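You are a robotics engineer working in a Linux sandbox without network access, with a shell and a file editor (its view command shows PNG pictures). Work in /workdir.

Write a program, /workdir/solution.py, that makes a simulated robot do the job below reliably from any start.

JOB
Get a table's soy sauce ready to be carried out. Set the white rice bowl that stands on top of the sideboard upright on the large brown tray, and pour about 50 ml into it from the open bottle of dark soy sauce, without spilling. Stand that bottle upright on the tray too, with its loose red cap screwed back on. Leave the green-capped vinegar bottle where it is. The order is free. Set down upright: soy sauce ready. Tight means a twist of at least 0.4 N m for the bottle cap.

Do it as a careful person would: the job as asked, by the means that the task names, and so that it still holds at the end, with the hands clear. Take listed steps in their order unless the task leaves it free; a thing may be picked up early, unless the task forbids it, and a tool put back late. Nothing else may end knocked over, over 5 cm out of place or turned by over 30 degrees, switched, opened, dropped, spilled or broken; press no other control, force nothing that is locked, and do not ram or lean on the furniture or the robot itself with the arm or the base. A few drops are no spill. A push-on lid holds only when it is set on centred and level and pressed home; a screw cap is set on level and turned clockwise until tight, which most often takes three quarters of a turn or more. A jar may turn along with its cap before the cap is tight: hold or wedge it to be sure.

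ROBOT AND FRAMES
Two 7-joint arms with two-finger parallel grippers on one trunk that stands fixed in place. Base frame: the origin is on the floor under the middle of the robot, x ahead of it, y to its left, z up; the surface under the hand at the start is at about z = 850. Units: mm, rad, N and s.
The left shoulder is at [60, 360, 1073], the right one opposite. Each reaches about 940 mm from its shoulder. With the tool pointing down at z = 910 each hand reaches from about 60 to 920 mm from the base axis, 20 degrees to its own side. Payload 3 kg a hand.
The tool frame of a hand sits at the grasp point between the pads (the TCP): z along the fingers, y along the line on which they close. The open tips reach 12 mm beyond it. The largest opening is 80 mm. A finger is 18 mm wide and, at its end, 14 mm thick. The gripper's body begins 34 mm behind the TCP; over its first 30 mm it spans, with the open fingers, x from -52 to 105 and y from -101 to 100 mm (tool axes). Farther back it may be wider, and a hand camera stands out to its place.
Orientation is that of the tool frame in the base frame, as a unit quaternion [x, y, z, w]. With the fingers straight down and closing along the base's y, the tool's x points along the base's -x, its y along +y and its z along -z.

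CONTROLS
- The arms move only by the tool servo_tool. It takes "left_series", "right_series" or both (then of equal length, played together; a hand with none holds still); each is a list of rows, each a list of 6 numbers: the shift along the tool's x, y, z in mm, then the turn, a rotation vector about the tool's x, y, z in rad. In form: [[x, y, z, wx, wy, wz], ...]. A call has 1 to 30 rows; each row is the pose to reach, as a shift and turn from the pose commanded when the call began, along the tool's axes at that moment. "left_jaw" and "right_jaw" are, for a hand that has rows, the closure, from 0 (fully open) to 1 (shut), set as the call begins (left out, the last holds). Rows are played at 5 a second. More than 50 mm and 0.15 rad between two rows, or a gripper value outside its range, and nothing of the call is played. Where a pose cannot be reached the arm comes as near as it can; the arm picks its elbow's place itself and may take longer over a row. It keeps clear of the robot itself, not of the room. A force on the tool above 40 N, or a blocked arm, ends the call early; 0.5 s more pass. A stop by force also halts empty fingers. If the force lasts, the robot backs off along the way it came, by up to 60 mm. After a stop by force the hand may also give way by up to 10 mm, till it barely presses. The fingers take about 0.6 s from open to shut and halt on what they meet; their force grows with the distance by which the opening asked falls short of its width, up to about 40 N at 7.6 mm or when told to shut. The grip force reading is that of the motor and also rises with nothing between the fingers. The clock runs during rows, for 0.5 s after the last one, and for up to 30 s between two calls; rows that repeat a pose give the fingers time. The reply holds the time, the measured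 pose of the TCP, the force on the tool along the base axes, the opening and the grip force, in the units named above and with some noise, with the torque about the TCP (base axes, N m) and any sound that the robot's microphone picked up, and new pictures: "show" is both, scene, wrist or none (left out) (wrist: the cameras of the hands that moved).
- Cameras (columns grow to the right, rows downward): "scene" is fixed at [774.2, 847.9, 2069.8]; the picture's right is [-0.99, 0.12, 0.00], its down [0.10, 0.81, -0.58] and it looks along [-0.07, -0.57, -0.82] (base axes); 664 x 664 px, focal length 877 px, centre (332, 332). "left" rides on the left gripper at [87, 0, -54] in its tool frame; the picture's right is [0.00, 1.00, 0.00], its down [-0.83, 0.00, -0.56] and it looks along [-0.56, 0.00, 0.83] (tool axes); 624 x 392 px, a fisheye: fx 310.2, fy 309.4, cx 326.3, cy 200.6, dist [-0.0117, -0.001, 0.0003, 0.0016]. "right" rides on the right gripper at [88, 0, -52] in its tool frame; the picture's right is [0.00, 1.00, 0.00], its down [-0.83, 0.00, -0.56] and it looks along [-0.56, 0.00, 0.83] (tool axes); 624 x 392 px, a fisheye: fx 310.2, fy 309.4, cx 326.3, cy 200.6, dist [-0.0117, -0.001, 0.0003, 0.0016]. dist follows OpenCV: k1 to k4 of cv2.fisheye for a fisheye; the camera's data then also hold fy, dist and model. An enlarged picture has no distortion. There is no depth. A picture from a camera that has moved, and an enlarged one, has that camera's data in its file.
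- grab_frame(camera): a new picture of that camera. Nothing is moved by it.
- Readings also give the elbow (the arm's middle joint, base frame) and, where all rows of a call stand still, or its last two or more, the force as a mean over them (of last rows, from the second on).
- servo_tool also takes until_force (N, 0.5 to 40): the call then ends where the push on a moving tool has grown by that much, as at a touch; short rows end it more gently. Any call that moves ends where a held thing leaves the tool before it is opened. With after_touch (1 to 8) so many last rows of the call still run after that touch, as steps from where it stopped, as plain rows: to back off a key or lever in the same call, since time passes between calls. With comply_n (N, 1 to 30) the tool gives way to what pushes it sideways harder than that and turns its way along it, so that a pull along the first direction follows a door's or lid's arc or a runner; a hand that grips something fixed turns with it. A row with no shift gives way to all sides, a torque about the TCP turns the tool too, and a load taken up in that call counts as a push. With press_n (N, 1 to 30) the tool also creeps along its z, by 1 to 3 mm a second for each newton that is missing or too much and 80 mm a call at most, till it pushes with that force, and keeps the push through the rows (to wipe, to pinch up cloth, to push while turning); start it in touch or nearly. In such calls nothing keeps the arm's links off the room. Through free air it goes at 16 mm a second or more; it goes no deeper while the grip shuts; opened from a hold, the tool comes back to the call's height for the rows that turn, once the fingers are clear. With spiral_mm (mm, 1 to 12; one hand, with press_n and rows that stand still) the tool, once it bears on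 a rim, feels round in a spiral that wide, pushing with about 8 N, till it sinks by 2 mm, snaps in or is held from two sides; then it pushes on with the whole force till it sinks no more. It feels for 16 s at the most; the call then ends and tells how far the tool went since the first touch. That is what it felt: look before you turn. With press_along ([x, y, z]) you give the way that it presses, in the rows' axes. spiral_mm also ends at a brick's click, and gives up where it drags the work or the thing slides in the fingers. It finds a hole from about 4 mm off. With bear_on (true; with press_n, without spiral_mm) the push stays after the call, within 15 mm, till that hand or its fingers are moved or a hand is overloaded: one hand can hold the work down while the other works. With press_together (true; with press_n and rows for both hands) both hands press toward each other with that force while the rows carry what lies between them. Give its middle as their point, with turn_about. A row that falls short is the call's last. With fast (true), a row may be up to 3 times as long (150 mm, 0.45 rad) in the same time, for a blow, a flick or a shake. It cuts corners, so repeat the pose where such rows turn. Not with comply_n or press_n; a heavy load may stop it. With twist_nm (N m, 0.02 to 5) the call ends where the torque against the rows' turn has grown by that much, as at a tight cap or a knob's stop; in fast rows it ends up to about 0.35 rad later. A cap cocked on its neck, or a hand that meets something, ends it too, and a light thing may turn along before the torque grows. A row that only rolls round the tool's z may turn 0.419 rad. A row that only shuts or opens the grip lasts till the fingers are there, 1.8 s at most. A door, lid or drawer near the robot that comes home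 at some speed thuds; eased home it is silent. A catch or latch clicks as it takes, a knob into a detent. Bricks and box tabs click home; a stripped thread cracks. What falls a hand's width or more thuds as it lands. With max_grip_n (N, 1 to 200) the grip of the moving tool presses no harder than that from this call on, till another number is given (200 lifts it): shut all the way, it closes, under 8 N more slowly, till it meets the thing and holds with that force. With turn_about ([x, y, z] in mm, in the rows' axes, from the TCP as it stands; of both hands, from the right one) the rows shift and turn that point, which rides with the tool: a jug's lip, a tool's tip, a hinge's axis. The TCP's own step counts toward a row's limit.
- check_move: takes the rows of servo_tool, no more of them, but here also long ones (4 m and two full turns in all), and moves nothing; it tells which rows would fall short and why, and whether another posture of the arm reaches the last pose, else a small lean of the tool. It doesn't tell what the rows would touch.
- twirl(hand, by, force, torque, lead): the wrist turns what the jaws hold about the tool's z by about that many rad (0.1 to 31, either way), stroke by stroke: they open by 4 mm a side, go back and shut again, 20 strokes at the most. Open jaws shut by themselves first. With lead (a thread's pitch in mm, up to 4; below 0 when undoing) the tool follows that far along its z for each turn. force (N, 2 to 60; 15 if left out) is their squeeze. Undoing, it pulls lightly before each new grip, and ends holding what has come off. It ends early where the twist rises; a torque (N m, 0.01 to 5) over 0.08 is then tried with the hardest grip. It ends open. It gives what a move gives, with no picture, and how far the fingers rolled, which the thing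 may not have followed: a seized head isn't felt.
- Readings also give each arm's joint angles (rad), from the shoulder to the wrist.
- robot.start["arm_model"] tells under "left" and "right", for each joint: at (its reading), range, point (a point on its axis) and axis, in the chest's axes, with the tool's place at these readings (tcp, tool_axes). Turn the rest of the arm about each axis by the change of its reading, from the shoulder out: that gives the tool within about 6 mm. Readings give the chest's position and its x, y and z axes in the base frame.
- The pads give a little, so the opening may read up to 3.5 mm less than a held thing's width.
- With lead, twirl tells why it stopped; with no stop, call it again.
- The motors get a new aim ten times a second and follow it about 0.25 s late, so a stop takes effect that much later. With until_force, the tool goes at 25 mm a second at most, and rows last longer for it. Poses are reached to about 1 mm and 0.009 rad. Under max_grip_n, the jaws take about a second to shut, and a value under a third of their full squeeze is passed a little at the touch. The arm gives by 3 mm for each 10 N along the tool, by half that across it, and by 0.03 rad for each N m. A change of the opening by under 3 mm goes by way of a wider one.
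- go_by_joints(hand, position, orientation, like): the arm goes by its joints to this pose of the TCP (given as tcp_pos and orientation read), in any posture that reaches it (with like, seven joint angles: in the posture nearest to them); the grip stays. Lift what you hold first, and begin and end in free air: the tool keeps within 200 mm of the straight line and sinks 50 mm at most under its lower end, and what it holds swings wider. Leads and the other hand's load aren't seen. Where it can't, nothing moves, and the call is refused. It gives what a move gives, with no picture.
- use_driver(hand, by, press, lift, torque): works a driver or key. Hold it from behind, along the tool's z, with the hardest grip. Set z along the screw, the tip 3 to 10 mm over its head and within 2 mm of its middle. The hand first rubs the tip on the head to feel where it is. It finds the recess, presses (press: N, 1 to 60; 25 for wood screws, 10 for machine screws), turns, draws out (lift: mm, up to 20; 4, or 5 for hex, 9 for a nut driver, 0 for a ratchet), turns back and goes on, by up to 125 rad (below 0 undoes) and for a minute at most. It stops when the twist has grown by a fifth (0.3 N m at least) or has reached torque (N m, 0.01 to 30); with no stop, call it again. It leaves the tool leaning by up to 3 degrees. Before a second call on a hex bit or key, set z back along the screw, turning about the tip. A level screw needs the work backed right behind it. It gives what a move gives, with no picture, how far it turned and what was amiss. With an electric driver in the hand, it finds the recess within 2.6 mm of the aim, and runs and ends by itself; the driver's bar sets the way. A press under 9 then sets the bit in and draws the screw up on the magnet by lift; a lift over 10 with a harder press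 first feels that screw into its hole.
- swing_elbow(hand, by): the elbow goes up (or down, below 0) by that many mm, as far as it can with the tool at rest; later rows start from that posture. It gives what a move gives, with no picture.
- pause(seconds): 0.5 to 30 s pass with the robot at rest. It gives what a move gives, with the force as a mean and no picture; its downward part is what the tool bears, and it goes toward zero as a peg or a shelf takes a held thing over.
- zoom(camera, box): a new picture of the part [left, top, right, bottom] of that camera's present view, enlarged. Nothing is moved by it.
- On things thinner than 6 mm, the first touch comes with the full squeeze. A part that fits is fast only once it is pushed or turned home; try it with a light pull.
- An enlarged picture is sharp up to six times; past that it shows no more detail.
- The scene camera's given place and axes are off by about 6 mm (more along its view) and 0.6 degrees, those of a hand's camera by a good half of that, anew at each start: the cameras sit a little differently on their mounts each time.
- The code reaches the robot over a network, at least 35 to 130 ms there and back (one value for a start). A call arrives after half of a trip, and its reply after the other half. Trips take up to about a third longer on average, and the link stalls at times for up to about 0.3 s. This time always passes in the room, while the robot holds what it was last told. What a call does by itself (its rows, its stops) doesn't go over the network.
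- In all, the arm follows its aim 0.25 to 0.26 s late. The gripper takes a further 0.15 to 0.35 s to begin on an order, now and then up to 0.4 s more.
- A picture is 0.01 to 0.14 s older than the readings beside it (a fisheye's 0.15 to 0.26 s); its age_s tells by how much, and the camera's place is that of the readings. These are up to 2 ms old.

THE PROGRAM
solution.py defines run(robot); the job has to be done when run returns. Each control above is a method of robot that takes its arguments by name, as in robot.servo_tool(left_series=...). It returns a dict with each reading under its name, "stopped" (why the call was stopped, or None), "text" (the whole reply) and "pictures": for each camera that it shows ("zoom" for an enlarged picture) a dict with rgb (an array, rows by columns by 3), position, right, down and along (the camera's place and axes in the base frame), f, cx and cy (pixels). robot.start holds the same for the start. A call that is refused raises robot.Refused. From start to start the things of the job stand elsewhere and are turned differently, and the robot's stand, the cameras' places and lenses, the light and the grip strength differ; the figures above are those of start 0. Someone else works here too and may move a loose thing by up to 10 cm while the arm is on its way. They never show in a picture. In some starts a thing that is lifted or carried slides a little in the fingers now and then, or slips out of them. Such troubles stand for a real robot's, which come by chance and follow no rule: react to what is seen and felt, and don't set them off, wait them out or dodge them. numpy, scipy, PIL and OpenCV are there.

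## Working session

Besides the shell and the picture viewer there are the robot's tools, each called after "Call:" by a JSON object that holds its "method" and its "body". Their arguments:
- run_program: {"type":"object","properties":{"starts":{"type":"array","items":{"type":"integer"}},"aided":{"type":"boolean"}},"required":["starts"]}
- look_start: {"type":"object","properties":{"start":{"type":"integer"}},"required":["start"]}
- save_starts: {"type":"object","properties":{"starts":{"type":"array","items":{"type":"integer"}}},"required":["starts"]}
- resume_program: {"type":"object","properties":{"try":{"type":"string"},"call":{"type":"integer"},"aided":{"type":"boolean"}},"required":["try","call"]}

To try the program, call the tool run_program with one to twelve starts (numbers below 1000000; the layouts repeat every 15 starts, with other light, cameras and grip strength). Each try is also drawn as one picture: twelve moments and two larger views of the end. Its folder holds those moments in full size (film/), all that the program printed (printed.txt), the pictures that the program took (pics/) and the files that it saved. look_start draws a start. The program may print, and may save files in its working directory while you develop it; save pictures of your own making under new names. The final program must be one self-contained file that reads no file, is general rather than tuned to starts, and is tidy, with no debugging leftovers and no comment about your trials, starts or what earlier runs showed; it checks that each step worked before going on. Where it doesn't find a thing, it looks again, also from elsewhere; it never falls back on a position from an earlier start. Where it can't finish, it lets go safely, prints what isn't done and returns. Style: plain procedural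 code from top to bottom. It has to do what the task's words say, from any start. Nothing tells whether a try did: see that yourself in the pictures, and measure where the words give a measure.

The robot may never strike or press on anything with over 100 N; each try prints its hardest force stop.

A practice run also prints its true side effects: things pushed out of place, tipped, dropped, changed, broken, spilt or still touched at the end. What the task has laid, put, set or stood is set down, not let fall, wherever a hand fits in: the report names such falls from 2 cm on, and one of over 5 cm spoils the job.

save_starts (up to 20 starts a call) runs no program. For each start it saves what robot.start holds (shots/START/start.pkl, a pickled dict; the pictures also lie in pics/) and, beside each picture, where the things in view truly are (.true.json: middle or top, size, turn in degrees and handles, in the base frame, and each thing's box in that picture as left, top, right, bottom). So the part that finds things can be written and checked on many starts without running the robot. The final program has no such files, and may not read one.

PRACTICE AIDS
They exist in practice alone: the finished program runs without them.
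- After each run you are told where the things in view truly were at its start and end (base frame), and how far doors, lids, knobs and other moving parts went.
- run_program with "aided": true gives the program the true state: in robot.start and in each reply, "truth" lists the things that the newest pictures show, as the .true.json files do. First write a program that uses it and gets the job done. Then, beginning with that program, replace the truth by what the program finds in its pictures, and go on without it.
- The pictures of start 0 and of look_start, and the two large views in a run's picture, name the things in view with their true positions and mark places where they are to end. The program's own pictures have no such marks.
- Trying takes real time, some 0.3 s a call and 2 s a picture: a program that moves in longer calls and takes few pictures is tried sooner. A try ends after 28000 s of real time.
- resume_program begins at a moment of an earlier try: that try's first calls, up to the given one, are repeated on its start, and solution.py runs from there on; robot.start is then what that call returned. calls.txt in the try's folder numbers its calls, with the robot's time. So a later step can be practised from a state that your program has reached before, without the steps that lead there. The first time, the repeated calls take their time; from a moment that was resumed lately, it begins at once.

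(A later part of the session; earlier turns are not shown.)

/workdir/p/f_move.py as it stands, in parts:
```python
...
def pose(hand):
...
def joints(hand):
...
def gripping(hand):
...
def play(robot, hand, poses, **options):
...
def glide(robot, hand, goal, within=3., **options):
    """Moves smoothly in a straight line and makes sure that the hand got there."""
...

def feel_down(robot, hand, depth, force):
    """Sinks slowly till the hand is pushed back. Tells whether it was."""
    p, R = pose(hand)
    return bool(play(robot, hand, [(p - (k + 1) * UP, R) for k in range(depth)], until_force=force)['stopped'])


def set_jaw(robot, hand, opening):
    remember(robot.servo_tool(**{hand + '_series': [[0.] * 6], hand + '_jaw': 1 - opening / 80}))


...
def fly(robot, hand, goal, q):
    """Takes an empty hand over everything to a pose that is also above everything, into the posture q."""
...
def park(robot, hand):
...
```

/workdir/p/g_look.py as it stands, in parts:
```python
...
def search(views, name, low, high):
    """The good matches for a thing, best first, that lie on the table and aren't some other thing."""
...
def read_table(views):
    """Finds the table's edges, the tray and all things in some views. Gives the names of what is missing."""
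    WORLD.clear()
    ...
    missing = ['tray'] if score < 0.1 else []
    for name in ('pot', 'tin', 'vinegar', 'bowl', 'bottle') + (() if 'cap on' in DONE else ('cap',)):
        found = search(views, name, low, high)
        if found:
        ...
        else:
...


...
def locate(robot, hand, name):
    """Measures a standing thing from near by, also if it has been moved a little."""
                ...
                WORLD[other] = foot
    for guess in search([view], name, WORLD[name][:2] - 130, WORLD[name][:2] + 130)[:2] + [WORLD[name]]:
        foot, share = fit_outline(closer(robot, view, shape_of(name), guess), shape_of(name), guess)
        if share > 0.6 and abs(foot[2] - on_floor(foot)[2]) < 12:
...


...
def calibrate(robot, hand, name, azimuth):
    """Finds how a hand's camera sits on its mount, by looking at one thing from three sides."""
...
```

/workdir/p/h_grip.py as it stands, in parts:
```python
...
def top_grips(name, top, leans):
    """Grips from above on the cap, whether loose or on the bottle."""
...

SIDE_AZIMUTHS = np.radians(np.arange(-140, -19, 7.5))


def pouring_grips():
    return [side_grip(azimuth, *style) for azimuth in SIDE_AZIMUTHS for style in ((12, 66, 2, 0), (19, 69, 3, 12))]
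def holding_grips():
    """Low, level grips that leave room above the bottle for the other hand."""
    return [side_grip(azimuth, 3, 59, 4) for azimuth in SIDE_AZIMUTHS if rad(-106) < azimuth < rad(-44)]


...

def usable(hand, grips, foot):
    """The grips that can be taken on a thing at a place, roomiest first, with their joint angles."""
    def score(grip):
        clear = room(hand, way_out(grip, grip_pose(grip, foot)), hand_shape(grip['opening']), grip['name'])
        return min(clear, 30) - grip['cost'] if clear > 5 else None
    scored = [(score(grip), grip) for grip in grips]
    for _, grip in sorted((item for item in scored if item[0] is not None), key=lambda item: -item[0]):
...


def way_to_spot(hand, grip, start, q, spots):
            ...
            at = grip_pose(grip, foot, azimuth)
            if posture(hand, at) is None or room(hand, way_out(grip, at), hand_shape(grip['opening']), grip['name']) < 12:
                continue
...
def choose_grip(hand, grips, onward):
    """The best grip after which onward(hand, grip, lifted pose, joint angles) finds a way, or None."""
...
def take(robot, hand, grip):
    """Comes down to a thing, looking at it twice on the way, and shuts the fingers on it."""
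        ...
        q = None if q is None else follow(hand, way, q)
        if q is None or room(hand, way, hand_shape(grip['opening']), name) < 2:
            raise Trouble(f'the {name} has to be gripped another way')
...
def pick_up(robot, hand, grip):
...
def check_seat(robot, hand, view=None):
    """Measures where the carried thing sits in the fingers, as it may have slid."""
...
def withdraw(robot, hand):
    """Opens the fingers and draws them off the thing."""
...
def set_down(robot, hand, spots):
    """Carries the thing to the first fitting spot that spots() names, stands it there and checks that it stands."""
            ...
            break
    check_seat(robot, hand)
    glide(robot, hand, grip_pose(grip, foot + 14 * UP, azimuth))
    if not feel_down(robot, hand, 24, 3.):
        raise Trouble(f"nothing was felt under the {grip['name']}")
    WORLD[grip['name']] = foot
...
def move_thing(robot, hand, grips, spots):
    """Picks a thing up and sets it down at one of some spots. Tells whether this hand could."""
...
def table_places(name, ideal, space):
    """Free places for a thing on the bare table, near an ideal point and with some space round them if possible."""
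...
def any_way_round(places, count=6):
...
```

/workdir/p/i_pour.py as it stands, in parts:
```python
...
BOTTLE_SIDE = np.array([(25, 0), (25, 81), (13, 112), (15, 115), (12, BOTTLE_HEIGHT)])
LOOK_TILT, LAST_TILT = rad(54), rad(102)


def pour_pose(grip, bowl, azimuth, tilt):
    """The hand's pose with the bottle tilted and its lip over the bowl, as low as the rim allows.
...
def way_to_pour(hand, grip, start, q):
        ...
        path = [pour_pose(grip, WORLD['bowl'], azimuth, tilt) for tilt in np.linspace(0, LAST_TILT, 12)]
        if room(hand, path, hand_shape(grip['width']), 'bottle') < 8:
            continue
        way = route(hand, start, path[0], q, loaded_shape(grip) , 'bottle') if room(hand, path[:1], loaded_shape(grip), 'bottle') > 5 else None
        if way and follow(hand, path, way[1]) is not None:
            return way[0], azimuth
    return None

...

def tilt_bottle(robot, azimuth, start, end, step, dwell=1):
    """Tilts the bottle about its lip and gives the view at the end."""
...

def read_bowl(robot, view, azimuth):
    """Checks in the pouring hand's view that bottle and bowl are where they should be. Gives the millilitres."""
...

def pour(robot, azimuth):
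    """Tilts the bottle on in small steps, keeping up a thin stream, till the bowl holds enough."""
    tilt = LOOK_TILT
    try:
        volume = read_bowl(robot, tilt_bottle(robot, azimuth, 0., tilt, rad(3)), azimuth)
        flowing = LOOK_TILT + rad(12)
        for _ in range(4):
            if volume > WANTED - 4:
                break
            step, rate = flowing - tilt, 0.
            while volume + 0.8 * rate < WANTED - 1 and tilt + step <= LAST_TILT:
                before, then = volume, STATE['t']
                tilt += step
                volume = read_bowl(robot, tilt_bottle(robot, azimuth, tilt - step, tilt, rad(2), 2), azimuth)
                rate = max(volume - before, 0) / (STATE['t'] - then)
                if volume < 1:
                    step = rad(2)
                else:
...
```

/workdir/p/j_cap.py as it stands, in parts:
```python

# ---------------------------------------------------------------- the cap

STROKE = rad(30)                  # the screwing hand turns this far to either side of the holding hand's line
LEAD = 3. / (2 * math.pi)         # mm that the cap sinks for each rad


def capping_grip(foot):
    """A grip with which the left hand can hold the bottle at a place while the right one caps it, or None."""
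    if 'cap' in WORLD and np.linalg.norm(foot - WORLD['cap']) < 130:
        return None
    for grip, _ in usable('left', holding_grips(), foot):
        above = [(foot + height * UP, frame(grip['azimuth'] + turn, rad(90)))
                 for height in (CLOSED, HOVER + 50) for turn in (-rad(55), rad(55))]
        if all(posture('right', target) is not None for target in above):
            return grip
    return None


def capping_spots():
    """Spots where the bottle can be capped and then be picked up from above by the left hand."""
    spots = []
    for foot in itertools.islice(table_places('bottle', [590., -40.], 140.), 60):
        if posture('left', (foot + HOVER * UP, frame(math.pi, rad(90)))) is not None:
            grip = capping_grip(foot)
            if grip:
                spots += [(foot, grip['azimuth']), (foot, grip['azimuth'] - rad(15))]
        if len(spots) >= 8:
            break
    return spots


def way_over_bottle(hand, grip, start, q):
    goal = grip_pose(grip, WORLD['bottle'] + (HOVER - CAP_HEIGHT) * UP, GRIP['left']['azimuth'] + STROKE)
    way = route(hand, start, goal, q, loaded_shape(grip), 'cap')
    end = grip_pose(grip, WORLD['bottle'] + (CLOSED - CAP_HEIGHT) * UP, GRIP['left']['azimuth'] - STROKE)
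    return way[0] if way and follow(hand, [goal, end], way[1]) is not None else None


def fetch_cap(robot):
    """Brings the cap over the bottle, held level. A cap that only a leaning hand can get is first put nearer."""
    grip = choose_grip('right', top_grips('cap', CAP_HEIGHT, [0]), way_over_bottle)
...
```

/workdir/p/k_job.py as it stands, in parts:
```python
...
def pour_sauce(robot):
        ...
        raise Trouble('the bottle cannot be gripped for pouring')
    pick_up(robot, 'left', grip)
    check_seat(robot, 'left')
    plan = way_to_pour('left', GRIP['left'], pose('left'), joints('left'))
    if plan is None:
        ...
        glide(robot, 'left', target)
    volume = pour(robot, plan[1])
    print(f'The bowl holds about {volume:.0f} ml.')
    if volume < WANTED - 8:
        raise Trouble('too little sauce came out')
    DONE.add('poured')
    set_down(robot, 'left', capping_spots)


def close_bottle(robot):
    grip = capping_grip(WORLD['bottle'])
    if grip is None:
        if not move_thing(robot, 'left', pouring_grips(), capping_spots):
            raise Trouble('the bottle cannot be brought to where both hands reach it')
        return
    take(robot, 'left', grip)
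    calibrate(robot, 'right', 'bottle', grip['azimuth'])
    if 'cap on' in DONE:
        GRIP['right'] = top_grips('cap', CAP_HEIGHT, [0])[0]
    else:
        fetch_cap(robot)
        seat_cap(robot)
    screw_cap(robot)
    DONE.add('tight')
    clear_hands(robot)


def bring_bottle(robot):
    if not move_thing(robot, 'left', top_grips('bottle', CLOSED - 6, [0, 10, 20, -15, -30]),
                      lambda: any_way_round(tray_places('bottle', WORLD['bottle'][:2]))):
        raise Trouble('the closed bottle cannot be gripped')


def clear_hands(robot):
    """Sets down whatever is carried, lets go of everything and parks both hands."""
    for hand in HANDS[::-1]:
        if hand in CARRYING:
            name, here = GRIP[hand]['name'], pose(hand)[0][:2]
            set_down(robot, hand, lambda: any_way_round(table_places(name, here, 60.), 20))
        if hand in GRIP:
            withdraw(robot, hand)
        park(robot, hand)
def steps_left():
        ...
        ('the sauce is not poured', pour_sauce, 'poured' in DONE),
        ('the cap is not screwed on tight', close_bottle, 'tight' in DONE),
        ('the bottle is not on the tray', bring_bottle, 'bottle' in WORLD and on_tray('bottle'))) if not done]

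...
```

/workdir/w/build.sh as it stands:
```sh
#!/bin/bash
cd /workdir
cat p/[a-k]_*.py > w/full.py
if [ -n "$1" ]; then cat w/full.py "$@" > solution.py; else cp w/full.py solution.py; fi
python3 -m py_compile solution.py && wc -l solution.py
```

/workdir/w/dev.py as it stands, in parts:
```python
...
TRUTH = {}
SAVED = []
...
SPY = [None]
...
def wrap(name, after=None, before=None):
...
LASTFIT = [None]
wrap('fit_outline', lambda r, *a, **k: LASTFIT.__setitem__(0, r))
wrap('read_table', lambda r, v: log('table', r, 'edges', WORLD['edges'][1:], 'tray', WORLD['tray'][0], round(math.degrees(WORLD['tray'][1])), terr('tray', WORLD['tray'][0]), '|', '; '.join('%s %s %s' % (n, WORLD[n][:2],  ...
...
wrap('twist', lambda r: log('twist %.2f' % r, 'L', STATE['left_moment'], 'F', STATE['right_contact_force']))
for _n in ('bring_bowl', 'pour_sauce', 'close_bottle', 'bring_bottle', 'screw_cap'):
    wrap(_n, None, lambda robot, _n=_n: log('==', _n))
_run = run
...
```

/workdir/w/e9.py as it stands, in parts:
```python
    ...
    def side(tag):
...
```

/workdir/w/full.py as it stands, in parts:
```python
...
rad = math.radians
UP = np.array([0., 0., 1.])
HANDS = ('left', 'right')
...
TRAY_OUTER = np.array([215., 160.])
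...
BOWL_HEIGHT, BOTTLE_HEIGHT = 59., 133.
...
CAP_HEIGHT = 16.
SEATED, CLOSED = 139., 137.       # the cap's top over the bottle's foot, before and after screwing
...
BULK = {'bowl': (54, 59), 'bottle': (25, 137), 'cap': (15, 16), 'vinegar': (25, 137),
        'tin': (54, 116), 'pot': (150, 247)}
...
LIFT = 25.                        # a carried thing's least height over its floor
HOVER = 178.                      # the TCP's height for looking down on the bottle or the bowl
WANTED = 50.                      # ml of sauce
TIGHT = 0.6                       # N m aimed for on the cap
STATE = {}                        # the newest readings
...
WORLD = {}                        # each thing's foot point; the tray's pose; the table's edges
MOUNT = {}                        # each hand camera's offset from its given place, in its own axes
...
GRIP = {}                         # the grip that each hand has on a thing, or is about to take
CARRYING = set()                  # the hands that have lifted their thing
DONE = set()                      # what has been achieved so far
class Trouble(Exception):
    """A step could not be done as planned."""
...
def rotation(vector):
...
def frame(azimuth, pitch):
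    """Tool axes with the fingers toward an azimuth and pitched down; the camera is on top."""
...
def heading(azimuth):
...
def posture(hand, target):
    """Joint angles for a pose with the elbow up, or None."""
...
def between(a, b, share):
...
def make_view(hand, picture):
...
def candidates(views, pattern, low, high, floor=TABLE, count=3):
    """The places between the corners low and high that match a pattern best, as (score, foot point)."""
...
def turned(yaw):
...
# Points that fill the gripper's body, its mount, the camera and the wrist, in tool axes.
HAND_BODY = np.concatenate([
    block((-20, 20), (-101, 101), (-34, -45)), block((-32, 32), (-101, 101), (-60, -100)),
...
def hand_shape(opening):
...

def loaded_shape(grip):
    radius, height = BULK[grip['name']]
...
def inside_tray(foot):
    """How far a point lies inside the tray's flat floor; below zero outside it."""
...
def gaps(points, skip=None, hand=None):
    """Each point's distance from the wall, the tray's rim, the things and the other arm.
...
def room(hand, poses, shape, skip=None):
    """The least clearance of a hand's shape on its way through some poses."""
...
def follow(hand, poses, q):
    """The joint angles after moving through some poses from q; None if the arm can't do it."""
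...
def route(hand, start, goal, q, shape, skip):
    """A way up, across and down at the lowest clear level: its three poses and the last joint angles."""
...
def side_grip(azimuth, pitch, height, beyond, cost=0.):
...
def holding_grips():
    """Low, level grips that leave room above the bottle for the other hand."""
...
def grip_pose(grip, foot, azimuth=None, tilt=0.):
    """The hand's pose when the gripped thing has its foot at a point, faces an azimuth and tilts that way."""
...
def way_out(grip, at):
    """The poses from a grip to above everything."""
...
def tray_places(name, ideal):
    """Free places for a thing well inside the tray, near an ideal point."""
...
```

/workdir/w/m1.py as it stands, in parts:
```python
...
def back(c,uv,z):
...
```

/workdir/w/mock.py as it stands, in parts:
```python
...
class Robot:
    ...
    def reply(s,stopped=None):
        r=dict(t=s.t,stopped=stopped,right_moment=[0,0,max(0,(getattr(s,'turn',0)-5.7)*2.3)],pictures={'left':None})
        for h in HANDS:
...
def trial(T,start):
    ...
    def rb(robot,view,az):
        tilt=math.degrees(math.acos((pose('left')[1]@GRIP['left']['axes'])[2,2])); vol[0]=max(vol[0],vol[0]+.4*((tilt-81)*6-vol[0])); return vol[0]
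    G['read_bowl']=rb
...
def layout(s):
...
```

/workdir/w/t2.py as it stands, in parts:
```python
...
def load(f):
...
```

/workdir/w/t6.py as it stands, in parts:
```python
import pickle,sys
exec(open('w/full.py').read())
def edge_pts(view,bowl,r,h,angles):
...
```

View /workdir/pics/a.png

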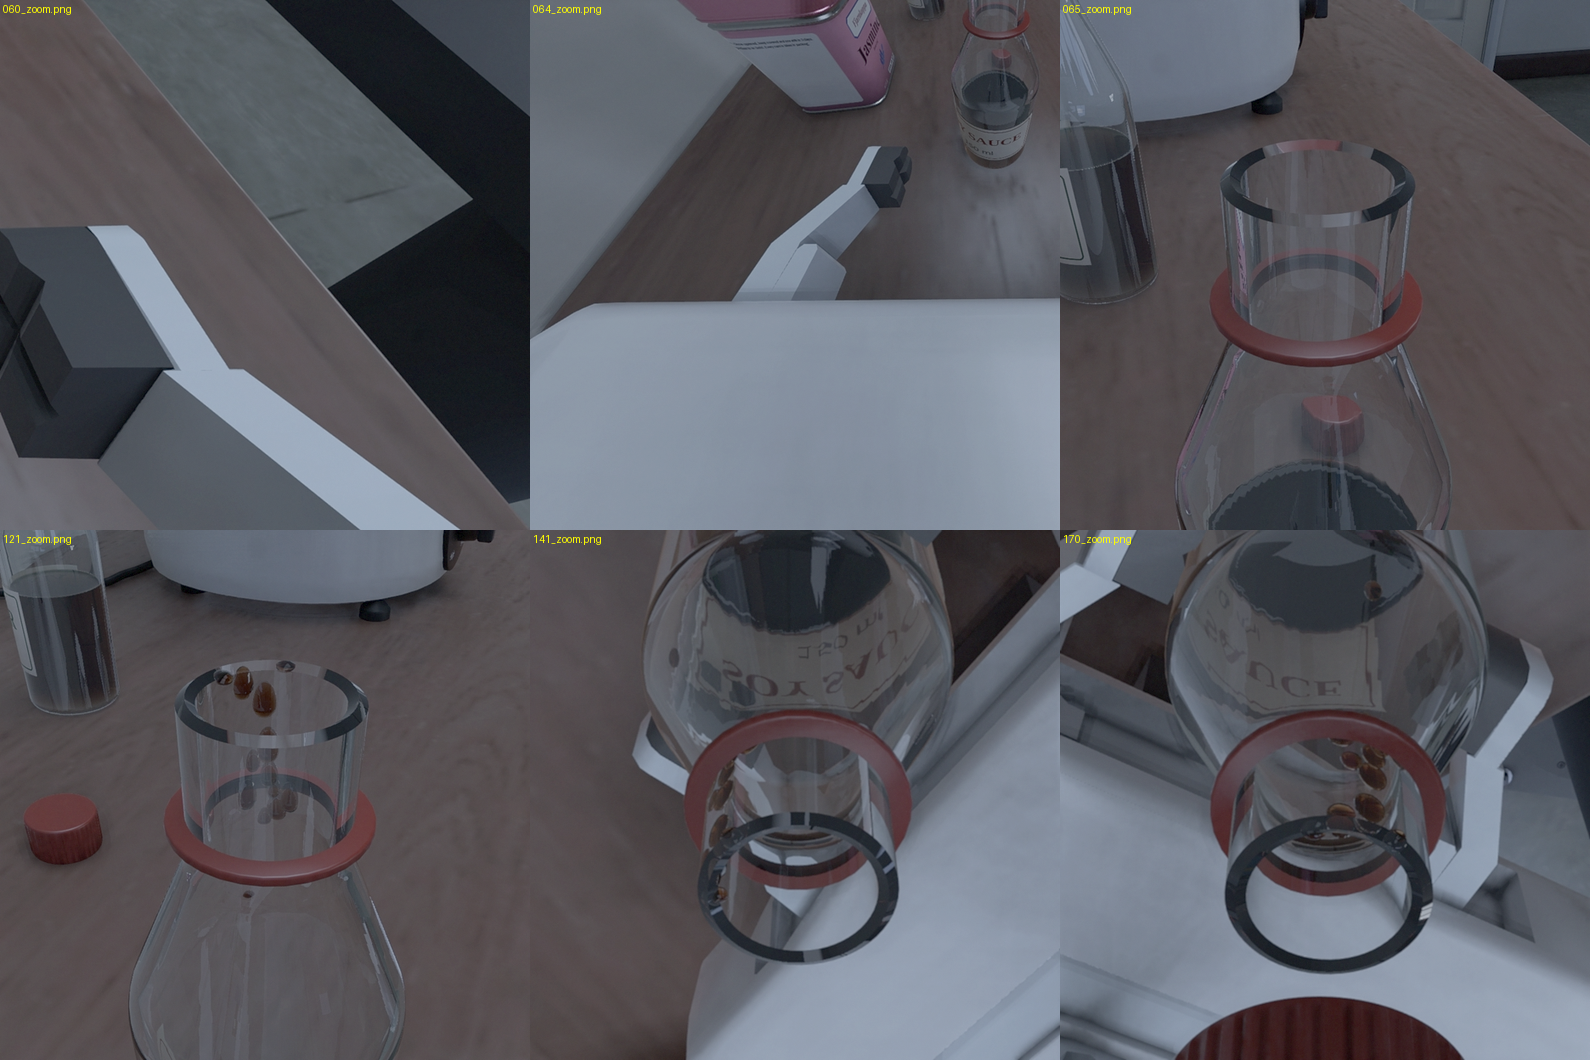

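```bash
cd /workdir; w/build.sh; cat > w/t7.py <<'E'
import sys; sys.argv=['x']
exec(open('w/mock.py').read().split("if __name__")[0])
from PIL import Image, ImageDraw
start=pickle.load(open('shots/0/start.pkl','rb')); R=Robot(start,{}); STATE.update(R.start)
for h in HANDS: STATE[h+'_joint angles']=posture(h,(np.array([470,400 if h=='left' else -430,1260.]),frame(math.pi,rad(97))))
xs=np.arange(500,800,20.); ys=np.arange(-260,200,20.); G=holding_grips()
reach={}
for x in xs:
    for y in ys:
        f=np.array([x,y,850.]); ok=[]
        if posture('right',(f+230*UP,frame(rad(-70),rad(90)))) is not None and posture('left',(f+178*UP,frame(math.pi,rad(90)))) is not None:
            ok=[g for g in G if posture('left',grip_pose(g,f)) is not None]
        reach[x,y]=ok
S=Image.new('RGB',(5*330,3*300),'white'); D=ImageDraw.Draw(S)
for s in range(15):
    T=layout(s); WORLD.clear(); WORLD.update(T); cap=WORLD.pop('cap'); WORLD['bowl']=next(tray_places('bowl',[660,400.]))
    ox,oy=s%5*330,s//5*300; P=lambda p:(ox+(600-p[1])*.3,oy+(1080-p[0])*.43*1) if 0 else (ox+(520-p[1])*.35,oy+(1100-p[0])*.35+20)
    for (x,y),ok in reach.items():
        f=np.array([x,y,850.])
        if x<T['edges'][1]+50 or gaps(f[None],'bottle')[0]<40 or inside_tray(f)>0: continue
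        c=max([room('left',way_out(g,grip_pose(g,f)),hand_shape(80),'bottle') for g in ok]+[-99])
        u,v=P(f); D.rectangle([u-3,v-3,u+3,v+3],fill=(200,200,200) if c==-99 else (255,150,150) if c<5 else (255,200,0) if c<15 else (0,170,0))
    for n,col in (('bowl','blue'),('vinegar','green'),('tin','magenta'),('pot','gray')):
        u,v=P(WORLD[n]); r=BULK[n][0]*.35
        if n!='pot': D.ellipse([u-r,v-r,u+r,v+r],outline=col)
    u,v=P(cap); D.ellipse([u-5,v-5,u+5,v+5],fill='red')
    m,yaw=T['tray']; D.polygon([P(m+turned(yaw)@(TRAY_OUTER*k)) for k in ([1,1],[1,-1],[-1,-1],[-1,1])],outline='brown')
    D.line([P([T['edges'][1],520]),P([T['edges'][1],-400])],fill='black'); D.text((ox+5,oy+5),str(s),fill='black')
S.save('pics/a.png')
E
OMP_NUM_THREADS=1 python3 w/t7.py
```

```text
1230 solution.py
```

View /workdir/pics/a.png

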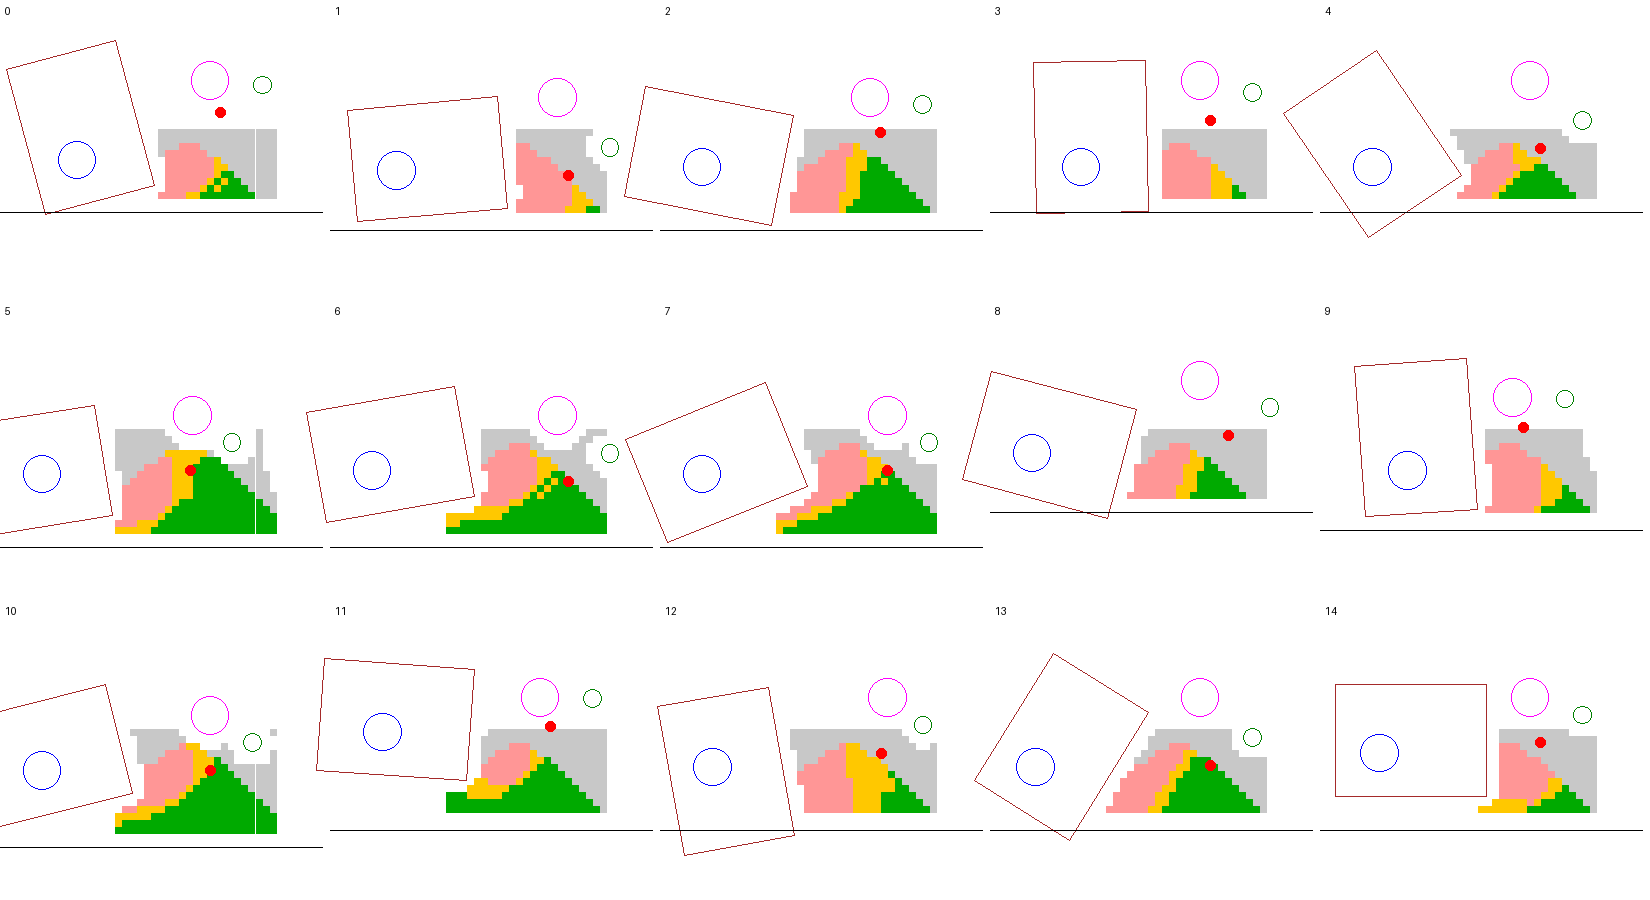

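```bash
cd /workdir; cat > w/t8.py <<'E'
exec(open('w/full.py').read())
def dense(xs,ys,zs):
    return np.stack(np.meshgrid(*[np.linspace(a,b,2+int(abs(b-a)/4)) for a,b in (xs,ys,zs)]),-1).reshape(-1,3)
from scipy.spatial import cKDTree
src=open('p/e_clear.py').read(); block=dense
exec(src[src.index('HAND_BODY = '):src.index('def loaded_shape')])
for pitch,h,b in ((3,59,4),(6,55,4),(8,53,4),(8,55,4),(10,52,4),(10,52,6),(12,50,6),(12,66,2)):
    g=side_grip(0.,pitch,h,b); p,R=grip_pose(g,np.zeros(3)); L=p+hand_shape(48)@R.T; t=cKDTree(L)
    out=[]
    for turn in (0,15,30,35):
        Rr=frame(rad(turn),rad(90)); out.append(t.query(np.array([0,0,136.])+hand_shape(40)@Rr.T)[0].min())
    far=L[L[:,0]<-60]
    print(pitch,h,b,'gap to right',np.round(out,1),'lowest',L[:,2].min().round(1),'low at 90-120',L[(L[:,0]<-90)&(L[:,0]>-120),2].min().round(1),'120-170',L[(L[:,0]<-120)&(L[:,0]>-170),2].min().round(1),'beyond',L[L[:,0]<-170,2].min().round(1))
E
python3 w/t8.py
```

```text
3 59 4 gap to right [11.4 10.6  5.1  4.5] lowest 9.3 low at 90-120 24.8 120-170 25.2 beyond 26.2
6 55 4 gap to right [11.2  8.1  6.7  5.6] lowest 7.7 low at 90-120 26.7 120-170 27.1 beyond 31.5
8 53 4 gap to right [9.5 8.2 4.9 3.2] lowest 7.4 low at 90-120 28.7 120-170 29.2 beyond 35.8
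8 55 4 gap to right [7.8 6.3 4.9 3.1] lowest 9.4 low at 90-120 30.7 120-170 31.2 beyond 37.8
10 52 4 gap to right [8.4 7.1 2.2 1.5] lowest 8.1 low at 90-120 31.7 120-170 32.4 beyond 41.0
10 52 6 gap to right [8.9 8.1 3.4 2. ] lowest 8.1 low at 90-120 14.3 120-170 31.7 beyond 41.0
12 50 6 gap to right [9.5 5.3 1.7 0.7] lowest 7.9 low at 90-120 15.4 120-170 33.7 beyond 45.3
12 66 2 gap to right [0.6 0.4 0.4 0.3] lowest 23.9 low at 90-120 49.7 120-170 50.5 beyond 61.3
```

```bash
cd /workdir; python3 - <<'E'
def sub(f,old,new):
    s=open(f).read(); assert s.count(old)==1,(f,old,s.count(old)); open(f,'w').write(s.replace(old,new))
def cut(f,a,b,new):
    s=open(f).read(); i=s.index(a); j=s.index(b,i) if b else len(s); open(f,'w').write(s[:i]+new+s[j:])

cut('p/f_move.py','def feel_down','def set_jaw','''def feel_down(robot, hand, depth, force):
    """Sinks slowly till the hand is pushed back. Tells whether it was."""
    p, R = pose(hand)
    poses = [(p - sunk * UP, R) for sunk in np.linspace(0, depth, 31)[1:]]
    return bool(play(robot, hand, poses, until_force=force)['stopped'])


''')
sub('p/g_look.py','''    for guess in search([view], name, WORLD[name][:2] - 130, WORLD[name][:2] + 130)[:2] + [WORLD[name]]:
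''','''    for guess in [WORLD[name]] + search([view], name, WORLD[name][:2] - 130, WORLD[name][:2] + 130)[:3]:
''')
sub('p/g_look.py','''    for name in ('pot', 'tin', 'vinegar', 'bowl', 'bottle') + (() if 'cap on' in DONE else ('cap',)):
''','''    if candidates(views, 'closed bottle', low, high)[0][0] > max(0.4, candidates(views, 'cap', low, high)[0][0]):
        DONE.add('cap on')
    else:
        DONE.difference_update(('cap on', 'tight'))
    for name in ('pot', 'tin', 'vinegar', 'bowl', 'bottle') + (() if 'cap on' in DONE else ('cap',)):
''')
sub('p/h_grip.py','''    return [side_grip(azimuth, 3, 59, 4) for azimuth in SIDE_AZIMUTHS if rad(-106) < azimuth < rad(-44)]''',
'''    return [side_grip(azimuth, 8, 55, 4) for azimuth in SIDE_AZIMUTHS if rad(-106) < azimuth < rad(-44)]''')
sub('p/h_grip.py','''    check_seat(robot, hand)
    glide(robot, hand, grip_pose(grip, foot + 14 * UP, azimuth))
    if not feel_down(robot, hand, 24, 3.):
''','''    if grip['name'] != 'bowl':
        check_seat(robot, hand)
    glide(robot, hand, grip_pose(grip, foot + LIFT * UP, azimuth))
    if not feel_down(robot, hand, LIFT + 10, 3.):
''')
sub('p/h_grip.py','''def usable(hand, grips, foot):
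    """The grips that can be taken on a thing at a place, roomiest first, with their joint angles."""
    def score(grip):
        clear = room(hand, way_out(grip, grip_pose(grip, foot)), hand_shape(grip['opening']), grip['name'])
        return min(clear, 30) - grip['cost'] if clear > 5 else None
''','''def grip_room(hand, grip, at):
    return room(hand, way_out(grip, at), hand_shape(grip['opening']), grip['name'])


def usable(hand, grips, foot, least=5.):
    """The grips that can be taken on a thing at a place, roomiest first, with their joint angles."""
    def score(grip):
        clear = grip_room(hand, grip, grip_pose(grip, foot))
        return min(clear, 30) - grip['cost'] if clear > least else None
''')
sub('p/h_grip.py','''room(hand, way_out(grip, at), hand_shape(grip['opening']), grip['name']) < 12:''','''grip_room(hand, grip, at) < 12:''')
sub('p/h_grip.py','''room(hand, way, hand_shape(grip['opening']), name) < 2:''','''grip_room(hand, grip, at) < 2:''')
sub('p/h_grip.py','''SIDE_AZIMUTHS = np.radians(np.arange(-140, -19, 7.5))

''','''SIDE_AZIMUTHS = np.radians(np.arange(-140, -19, 7.5))
LEANS = (0, 10, 20, -15, -30, -45)

''')

sub('p/i_pour.py','''LOOK_TILT, LAST_TILT = rad(54), rad(102)
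''','''LOOK_TILT, FIRST_TILT, LAST_TILT = rad(54), rad(70), rad(102)
FLOW = 6.2 / rad(1)               # ml that leave the bottle for each further rad of tilt
''')
sub('p/i_pour.py','''        if room(hand, path, hand_shape(grip['width']), 'bottle') < 8:
            continue
        way = route(hand, start, path[0], q, loaded_shape(grip) , 'bottle') if room(hand, path[:1], loaded_shape(grip), 'bottle') > 5 else None
        if way and follow(hand, path, way[1]) is not None:
            return way[0], azimuth
''','''        if room(hand, path, hand_shape(grip['width']), 'bottle') > 8:
            way = route(hand, start, path[0], q, loaded_shape(grip), 'bottle')
            if way and follow(hand, path, way[1]) is not None:
                return way[0], azimuth
''')
cut('p/i_pour.py','def tilt_bottle','def read_bowl','''def bottle_tilt():
    return math.acos(min(1., (pose('left')[1] @ GRIP['left']['axes'])[2, 2]))


def tilt_bottle(robot, azimuth, end, step, dwell=1):
    """Tilts the bottle about its lip by a step a row, the last 6 degrees upward more slowly. Gives the view then."""
    tilts = [bottle_tilt()]
    while tilts[-1] != end:
        limit = rad(0.7) if 0 < end - tilts[-1] < rad(6) else step
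        tilts.append(np.clip(end, tilts[-1] - limit, tilts[-1] + limit))
    tilts = tilts[1:] + [end] * dwell
    for k in range(0, len(tilts), 30):
        poses = [pour_pose(GRIP['left'], WORLD['bowl'], azimuth, tilt) for tilt in tilts[k:k + 30]]
        reply = play(robot, 'left', poses, show='wrist' if k + 30 >= len(tilts) else 'none')
        if reply['stopped']:
            raise Trouble(f"the pouring hand was stopped: {reply['stopped']}")
    return make_view('left', reply['pictures']['left'])


''')
cut('p/i_pour.py','def pour(robot',None,'''def pour(robot, azimuth):
    """Tilts the bottle on till it runs, and then pours smaller and smaller portions. After each the
    bottle is tilted back, as only a pool at rest can be measured well. Gives the millilitres."""
    def tilt_and_read(*how):
        return read_bowl(robot, tilt_bottle(robot, azimuth, *how), azimuth)

    volume, tilt, running = tilt_and_read(LOOK_TILT, rad(3)), FIRST_TILT, False
    while volume < WANTED - 2.5 and tilt < LAST_TILT:
        lacking = WANTED - volume
        step = min(lacking, 4 + 0.6 * lacking) / FLOW
        tilt += step if running else min(step, rad(2.5))
        running |= abs(tilt_and_read(tilt, rad(3), 14 if running else 4) - volume) > 1
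        if running:
            tilt_bottle(robot, azimuth, tilt - rad(14), rad(4), 10)
            volume = np.mean([tilt_and_read(tilt - rad(14), rad(4)) for _ in range(2)])
    return volume
''')

open('p/j_cap.py','w').write('''

# ---------------------------------------------------------------- the cap

STROKE = rad(30)                  # the screwing hand turns this far to either side of the holding hand's line
LEAD = 3. / (2 * math.pi)         # mm that the cap sinks for each rad


def cap_grips(leans=LEANS):
    return top_grips('cap', CAP_HEIGHT, leans)


def closed_bottle_grips():
    return top_grips('bottle', CLOSED - 6, LEANS)


def over_bottle(foot, height, azimuth):
    return foot + height * UP, frame(azimuth, rad(90))


def capping_grip(foot, least=5.):
    """A grip with which the left hand can hold the bottle at a place while the right one caps it, or None."""
    for grip, _ in usable('left', holding_grips(), foot, least):
        above = [over_bottle(foot, height, grip['azimuth'] + turn)
                 for height in (CLOSED, HOVER + 50) for turn in (-rad(55), rad(55))]
        if all(posture('right', target) is not None for target in above):
            return grip
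    return None


def capping_spots():
    """Spots where the bottle doesn't bar the way to the cap, can be capped, and can be picked up from above."""
    places = list(itertools.islice(table_places('bottle', [560., -80.], 110.), 40))
    spots, bottle = [], WORLD['bottle']
    for least, foot in itertools.product((18., 10.), places):
        WORLD['bottle'] = foot
        grip = len(spots) < 8 and capping_grip(foot, least)
        if (grip and any(usable('left', closed_bottle_grips(), foot, 15.))
                and ('cap' not in WORLD or any(usable('right', cap_grips(), WORLD['cap'], least - 3)))):
            spots += [(foot, grip['azimuth']), (foot, grip['azimuth'] - rad(15))]
    WORLD['bottle'] = bottle
    return spots


def way_over_bottle(hand, grip, start, q):
    """A route that brings the cap over the bottle, and the azimuth at which it arrives, or None."""
    for azimuth in np.radians([-75, -120, -165, -30]):
        goal, end = (grip_pose(grip, WORLD['bottle'] + (top - CAP_HEIGHT) * UP, azimuth) for top in (HOVER, CLOSED))
        way = route(hand, start, goal, q, loaded_shape(grip), 'cap')
        if way and follow(hand, [goal, end], way[1]) is not None and room(hand, [end], hand_shape(50), 'bottle') > 15:
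            return way[0], azimuth
    return None


def seat_cap(robot, azimuth):
    """Lines the carried cap up with the neck and lowers it till it sits on the thread. Where it
    lands on the neck's lip instead, it is lifted and tried a little to the side."""
    grip = GRIP['right']
    for aside in [np.zeros(3)] * 2 + [1.5 * heading(azimuth + k * rad(135)) for k in range(8)]:
        glide(robot, 'right', grip_pose(grip, WORLD['bottle'] + (HOVER - CAP_HEIGHT) * UP, azimuth))
        locate(robot, 'right', 'bottle')
        if not check_seat(robot, 'right'):
            raise Trouble('the cap does not sit well in the fingers')
        lip = WORLD['bottle'] + aside + BOTTLE_HEIGHT * UP
        glide(robot, 'right', grip_pose(grip, lip + (HOVER - CAP_HEIGHT - BOTTLE_HEIGHT) * UP, azimuth))
        glide(robot, 'right', grip_pose(grip, lip + 5 * UP, azimuth), within=0.3)
        felt = feel_down(robot, 'right', 21, 4.)
        p, R = pose('right')
        if felt and (p + R @ grip['foot'] - WORLD['bottle'])[2] + CAP_HEIGHT < SEATED + 4:
            return
    raise Trouble('the cap does not go onto the neck')


def twist():
    """The torque between the two hands about the upright, in the screwing sense."""
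    return (STATE['right_moment'][2] - STATE['left_moment'][2]) / 2


def screw_cap(robot, line):
    """Turns the seated cap clockwise, stroke by stroke, and then gently on till it is tight."""
    def grip_anew(top):
        set_jaw(robot, 'right', 40)
        start, goal = pose('right'), over_bottle(WORLD['bottle'], top, line + STROKE)
        play(robot, 'right', [between(start, goal, min(k / 8, 1)) for k in range(1, 11)], until_force=6.)
        glide(robot, 'right', goal, within=0.7)
        set_jaw(robot, 'right', 0)
        if not gripping('right'):
            raise Trouble('the cap is not between the fingers')

    top = SEATED
    for _ in range(14):
        grip_anew(top)
        p, R = pose('right')
        poses = [(p - (1 + LEAD * turn) * UP, rotation(-turn * UP) @ R) for turn in np.linspace(0, 2 * STROKE, 9)]
        if play(robot, 'right', poses, twist_nm=0.3)['stopped']:
            break
        top = max(top - LEAD * 2 * STROKE, CLOSED)
    else:
        raise Trouble('the cap turns without getting tight')
    grip_anew(top)
    twists = []
    while len(twists) < 28 and max(twists, default=0) < TIGHT:
        p, R = pose('right')
        play(robot, 'right', [(p, rotation(-rad(2) * UP) @ R)] * 2)
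        twists.append(twist())
        if sum(value > 0.47 for value in twists) == 5:
            break
    if max(twists) < 0.45:
        raise Trouble('the cap does not get tight')
''')

cut('p/k_job.py','    volume = pour(robot, plan[1])','def clear_hands','''    try:
        volume = pour(robot, plan[1])
    finally:
        if 'left' in CARRYING:
            tilt_bottle(robot, plan[1], 0., rad(3))
    print(f'The bowl holds about {volume:.0f} ml.')
    if volume < WANTED - 8:
        raise Trouble('too little sauce came out')
    DONE.add('poured')
    set_down(robot, 'left', lambda: spots)


def bring_to_capping_spot(robot):
    if not move_thing(robot, 'left', pouring_grips(), capping_spots):
        raise Trouble('the bottle cannot be brought to where both hands reach it')


def put_cap_on(robot):
    """Sets the cap on the neck. A cap that only a leaning hand can get is first put nearer."""
    if capping_grip(WORLD['bottle']) is None or not any(usable('right', cap_grips(), WORLD['cap'])):
        return bring_to_capping_spot(robot)
    park(robot, 'left')
    if 'right camera' not in DONE:
        calibrate(robot, 'right', 'bottle', rad(-75))
    grip = choose_grip('right', cap_grips([0]), way_over_bottle)
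    if grip is None:
        ideal = WORLD['cap'][:2] - [150, 100]
        if not move_thing(robot, 'right', cap_grips(), lambda: any_way_round(table_places('cap', ideal, 110.))):
            raise Trouble('the cap cannot be gripped')
        return
    pick_up(robot, 'right', grip)
    plan = way_over_bottle('right', GRIP['right'], pose('right'), joints('right'))
    if plan is None:
        raise Trouble('the cap cannot be brought to the bottle')
    for target in plan[0]:
        glide(robot, 'right', target)
    seat_cap(robot, plan[1])
    withdraw(robot, 'right')
    DONE.add('cap on')
    del WORLD['cap']
    locate(robot, 'right', 'bottle')
    park(robot, 'right')


def tighten_cap(robot):
    """Holds the bottle on the table with the left hand and screws the cap tight with the right one."""
    grip = capping_grip(WORLD['bottle'])
    if grip is None:
        return bring_to_capping_spot(robot)
    take(robot, 'left', grip)
    hover = over_bottle(WORLD['bottle'], HOVER, grip['azimuth'] + STROKE)
    fly(robot, 'right', hover, posture('right', hover))
    locate(robot, 'right', 'bottle')
    GRIP['right'] = cap_grips([0])[0]
    glide(robot, 'right', over_bottle(WORLD['bottle'], HOVER - 15, grip['azimuth'] + STROKE))
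    screw_cap(robot, grip['azimuth'])
    DONE.add('tight')
    clear_hands(robot)


def bring_bottle(robot):
    ideal = WORLD['bottle'][:2]
    if not move_thing(robot, 'left', closed_bottle_grips(), lambda: any_way_round(tray_places('bottle', ideal))):
        raise Trouble('the closed bottle cannot be gripped')


''')
sub('p/k_job.py','''    pick_up(robot, 'left', grip)
    check_seat(robot, 'left')
''','''    spots = capping_spots()
    pick_up(robot, 'left', grip)
    check_seat(robot, 'left')
''')
sub('p/k_job.py','''        ('the cap is not screwed on tight', close_bottle, 'tight' in DONE),
''','''        ('the cap is not on the bottle', put_cap_on, 'cap on' in DONE),
        ('the cap is not screwed tight', tighten_cap, 'tight' in DONE),
''')
sub('w/dev.py',"'close_bottle', 'bring_bottle', 'screw_cap'):\n    wrap(_n, None, lambda robot, _n=_n","'put_cap_on', 'tighten_cap', 'bring_bottle', 'screw_cap'):\n    wrap(_n, None, lambda *a, _n=_n")
sub('w/dev.py',"wrap('fit_outline', lambda r, *a, **k: LASTFIT.__setitem__(0, r))","""def _fit(r, view, shape, foot, R=None, **k):
    LASTFIT[0] = r
    if r[1] > 0.5 and (R is None or view['dist'] is None):
        v = {k: view[k] for k in ('hand', 'axes', 'position', 'focal', 'centre', 'dist')}; v['rgb'] = view['rgb'].astype(np.uint8)
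        SAVED.append(dict(kind='fit', view=v, shape=shape, foot=r[0], R=R, mount=MOUNT[view['hand']].copy(), n=SPY[0].n, pose=pose(view['hand']), truth=dict(TRUTH)))
wrap('fit_outline', _fit)""")
sub('w/mock.py',"right_moment=[0,0,max(0,(getattr(s,'turn',0)-5.7)*2.3)],","left_moment=[0,0,-max(0,(getattr(s,'turn',0)-5.7)*2.3)],right_moment=[0,0,max(0,(getattr(s,'turn',0)-5.7)*2.3)],")
sub('w/mock.py',"vol[0]+.4*((tilt-81)*6-vol[0])","(tilt-83)*6")
E
export OMP_NUM_THREADS=1; w/build.sh; (timeout 550 python3 w/mock.py 0 1 2 3 4 5 6 > /tmp/m1.txt 2>&1 &) ; timeout 550 python3 w/mock.py 7 8 9 10 11 12 13 14 > /tmp/m2.txt 2>&1; sleep 3; cat /tmp/m1.txt /tmp/m2.txt
```

```text
1264 solution.py
0 ok  L bowl@599,-185 az180 p90 r110 | L bottle@774,-15 az-102 p12 r20 | R cap@835,-110 az205 p110 r8 | R cap@689,-210 az250 p90 r32 | L bottle@609,-79 az-87 p8 r15 | L bottle@609,-79 az220 p90 r174 | end [700. 300.] [690. 190.] t326 calls 170 cpu60 qm0.47 []
1 ok  R bowl@579,-394 az180 p90 r30 | L bowl@589,-80 az180 p90 r43 | L bottle@734,-139 az-65 p12 r31 | R cap@656,-160 az265 p90 r48 | L bottle@559,-279 az-80 p8 r37 | L bottle@559,-279 az175 p100 r40 | end [670. 330.] [650. 120.] t334 calls 172 cpu17 qm0.18 []
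2 ok  L bowl@545,-153 az180 p90 r59 | L bottle@552,20 az-80 p12 r32 | R cap@778,-110 az205 p110 r14 | R cap@629,-220 az205 p90 r30 | L bottle@559,-79 az-72 p8 r34 | L bottle@559,-79 az220 p90 r187 | end [680. 400.] [660. 270.] t333 calls 171 cpu17 qm0.50 []
3 ok  L bowl@673,-221 az195 p90 r35 | L bottle@646,10 az-57 p12 r5 | R cap@813,-110 az190 p110 r30 | R cap@759,-160 az205 p90 r29 | L bottle@609,-159 az-80 p8 r21 | L bottle@609,-159 az220 p90 r122 | end [680. 260.] [760. 170.] t348 calls 177 cpu32 qm0.32 ['Trying again: the bottle cannot be brought to where both hands reach it.']
4 ok  L bowl@627,-227 az180 p90 r88 | L bottle@820,-19 az-72 p12 r30 | R cap@733,-110 az115 p90 r37 | L bottle@609,-19 az-50 p8 r28 | L bottle@609,-19 az220 p90 r166 | end [680. 370.] [680. 250.] t308 calls 156 cpu13 qm0.20 []
5 ok  L bowl@526,-68 az180 p90 r82 | L bottle@751,147 az-35 p19 r24 | R cap@670,-23 az160 p90 r33 | L bottle@539,-99 az-80 p8 r38 | L bottle@539,-99 az220 p90 r110 | end [660. 400.] [610. 300.] t305 calls 155 cpu13 qm0.33 []
6 ok  L bowl@519,-293 az180 p90 r50 | L bottle@601,-60 az-80 p12 r37 | R cap@638,-160 az265 p90 r32 | L bottle@529,-49 az-65 p8 r37 | L bottle@529,-49 az220 p90 r171 | end [670. 400.] [680. 220.] t306 calls 156 cpu13 qm0.39 []
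7 ok  L bowl@546,-191 az180 p90 r91 | L bottle@702,-36 az-102 p12 r31 | R cap@670,-129 az175 p90 r26 | L bottle@529,-69 az-72 p8 r39 | L bottle@529,-69 az220 p90 r158 | end [660. 400.] [680. 230.] t305 calls 155 cpu12 qm0.56 []
8 ok  L bowl@743,-74 az180 p90 r56 | L bottle@593,-117 az-80 p12 r59 | R cap@770,-160 az160 p90 r33 | L bottle@609,-79 az-57 p8 r26 | L bottle@609,-79 az220 p90 r186 | end [720. 400.] [690. 240.] t306 calls 155 cpu11 qm0.28 []
```

```bash
cd /workdir; cat /tmp/m2.txt | tail -8; ps aux | grep mock | head
```

```text
7 ok  L bowl@546,-191 az180 p90 r91 | L bottle@702,-36 az-102 p12 r31 | R cap@670,-129 az175 p90 r26 | L bottle@529,-69 az-72 p8 r39 | L bottle@529,-69 az220 p90 r158 | end [660. 400.] [680. 230.] t305 calls 155 cpu12 qm0.56 []
8 ok  L bowl@743,-74 az180 p90 r56 | L bottle@593,-117 az-80 p12 r59 | R cap@770,-160 az160 p90 r33 | L bottle@609,-79 az-57 p8 r26 | L bottle@609,-79 az220 p90 r186 | end [720. 400.] [690. 240.] t306 calls 155 cpu11 qm0.28 []
agent     3682  0.0  0.0   4320  2640 ?        S    22:15   0:00 grep mock
```

```bash
cd /workdir; cat > w/t9.py <<'E'
import sys; sys.argv=['x']
exec(open('w/mock.py').read().split("if __name__")[0])
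start=pickle.load(open('shots/0/start.pkl','rb')); R=Robot(start,{}); STATE.update(R.start)
for h in HANDS: STATE[h+'_joint angles']=posture(h,(np.array([470,400 if h=='left' else -430,1260.]),frame(math.pi,rad(97))))
for s in range(15):
    T=layout(s); WORLD.clear(); WORLD.update(T); WORLD['bowl']=next(tray_places('bowl',[660,400.])); del WORLD['bottle']
    t0=time.time(); out=[]
    G=top_grips('cap',16,(0,10,20,30,45,-15,-30,-45))
    for g in G:
        at=grip_pose(g,T['cap']); c=grip_room('right',g,at)
        if c>0 and posture('right',at) is not None: out.append((int(c),round(math.degrees(g['azimuth'])),round(math.degrees(math.atan2(-at[1][2,2],at[1][:,2]@heading(g['azimuth']))))))
    print(s,'cap',T['cap'][:2],'tin',T['tin'][:2],'vin',T['vinegar'][:2],len(out),sorted(out)[::-1][:5],'level',sorted(o for o in out if o[2]==90)[::-1][:2],'%.1f'%(time.time()-t0))
E
OMP_NUM_THREADS=1 python3 w/t9.py
```

```text
0 cap [ 835. -110.] tin [928. -80.] vin [ 915. -230.] 29 [(28, 190, 135), (27, 205, 135), (20, 175, 135), (19, 205, 120), (18, 190, 120)] level [] 1.2
1 cap [ 656. -160.] tin [ 878. -130.] vin [ 736. -280.] 151 [(81, 145, 110), (79, 160, 110), (79, 130, 110), (74, 145, 120), (74, 130, 100)] level [(65, 145, 90), (65, 130, 90)] 1.5
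2 cap [ 778. -110.] tin [878. -80.] vin [ 858. -230.] 35 [(35, 190, 135), (27, 205, 135), (27, 175, 135), (25, 190, 120), (22, 175, 120)] level [] 1.2
3 cap [ 813. -110.] tin [928. -80.] vin [ 893. -230.] 49 [(49, 190, 135), (42, 175, 135), (40, 190, 120), (37, 175, 120), (33, 160, 135)] level [(11, 220, 90), (11, 205, 90)] 1.2
4 cap [ 733. -110.] tin [928. -80.] vin [ 813. -230.] 135 [(94, 145, 135), (91, 145, 120), (86, 160, 120), (85, 160, 135), (82, 160, 110)] level [(55, 145, 90), (51, 160, 90)] 1.5
5 cap [670. -23.] tin [828. -30.] vin [ 750. -143.] 109 [(81, 160, 135), (76, 160, 120), (75, 175, 135), (73, 145, 120), (72, 145, 135)] level [(49, 160, 90), (41, 145, 90)] 1.4
6 cap [ 638. -160.] tin [ 828. -130.] vin [ 718. -280.] 140 [(94, 145, 135), (87, 145, 120), (86, 160, 120), (85, 160, 135), (82, 160, 110)] level [(51, 160, 90), (50, 145, 90)] 1.5
7 cap [ 670. -129.] tin [ 828. -130.] vin [ 750. -249.] 111 [(80, 160, 135), (76, 160, 120), (75, 175, 135), (72, 145, 120), (71, 145, 135)] level [(49, 160, 90), (38, 145, 90)] 1.5
8 cap [ 770. -160.] tin [928. -80.] vin [ 850. -280.] 123 [(80, 160, 135), (73, 340, 45), (71, 355, 45), (71, 175, 135), (70, 160, 120)] level [(33, 340, 90), (33, 160, 90)] 1.5
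9 cap [794. -60.] tin [878. -30.] vin [ 874. -180.] 13 [(21, 205, 135), (19, 190, 135), (14, 220, 135), (11, 205, 120), (11, 175, 135)] level [] 1.2
10 cap [670. -81.] tin [828. -80.] vin [ 750. -201.] 114 [(79, 160, 135), (76, 160, 120), (75, 175, 135), (71, 145, 120), (70, 145, 135)] level [(49, 160, 90), (36, 145, 90)] 1.4
11 cap [ 796. -110.] tin [878. -80.] vin [ 876. -230.] 12 [(19, 205, 135), (17, 190, 135), (12, 220, 135), (9, 205, 120), (9, 175, 135)] level [] 1.1
12 cap [ 720. -112.] tin [ 878. -130.] vin [ 800. -232.] 111 [(85, 160, 135), (78, 160, 120), (76, 145, 120), (75, 175, 135), (75, 145, 135)] level [(50, 160, 90), (46, 145, 90)] 1.3
13 cap [ 685. -110.] tin [878. -80.] vin [ 765. -230.] 142 [(94, 145, 135), (90, 145, 120), (86, 160, 120), (85, 160, 135), (82, 160, 110)] level [(53, 145, 90), (51, 160, 90)] 1.5
14 cap [ 749. -110.] tin [878. -80.] vin [ 829. -230.] 62 [(51, 175, 135), (50, 175, 120), (49, 190, 135), (47, 160, 120), (41, 160, 135)] level [(24, 175, 90), (19, 160, 90)] 1.2
```

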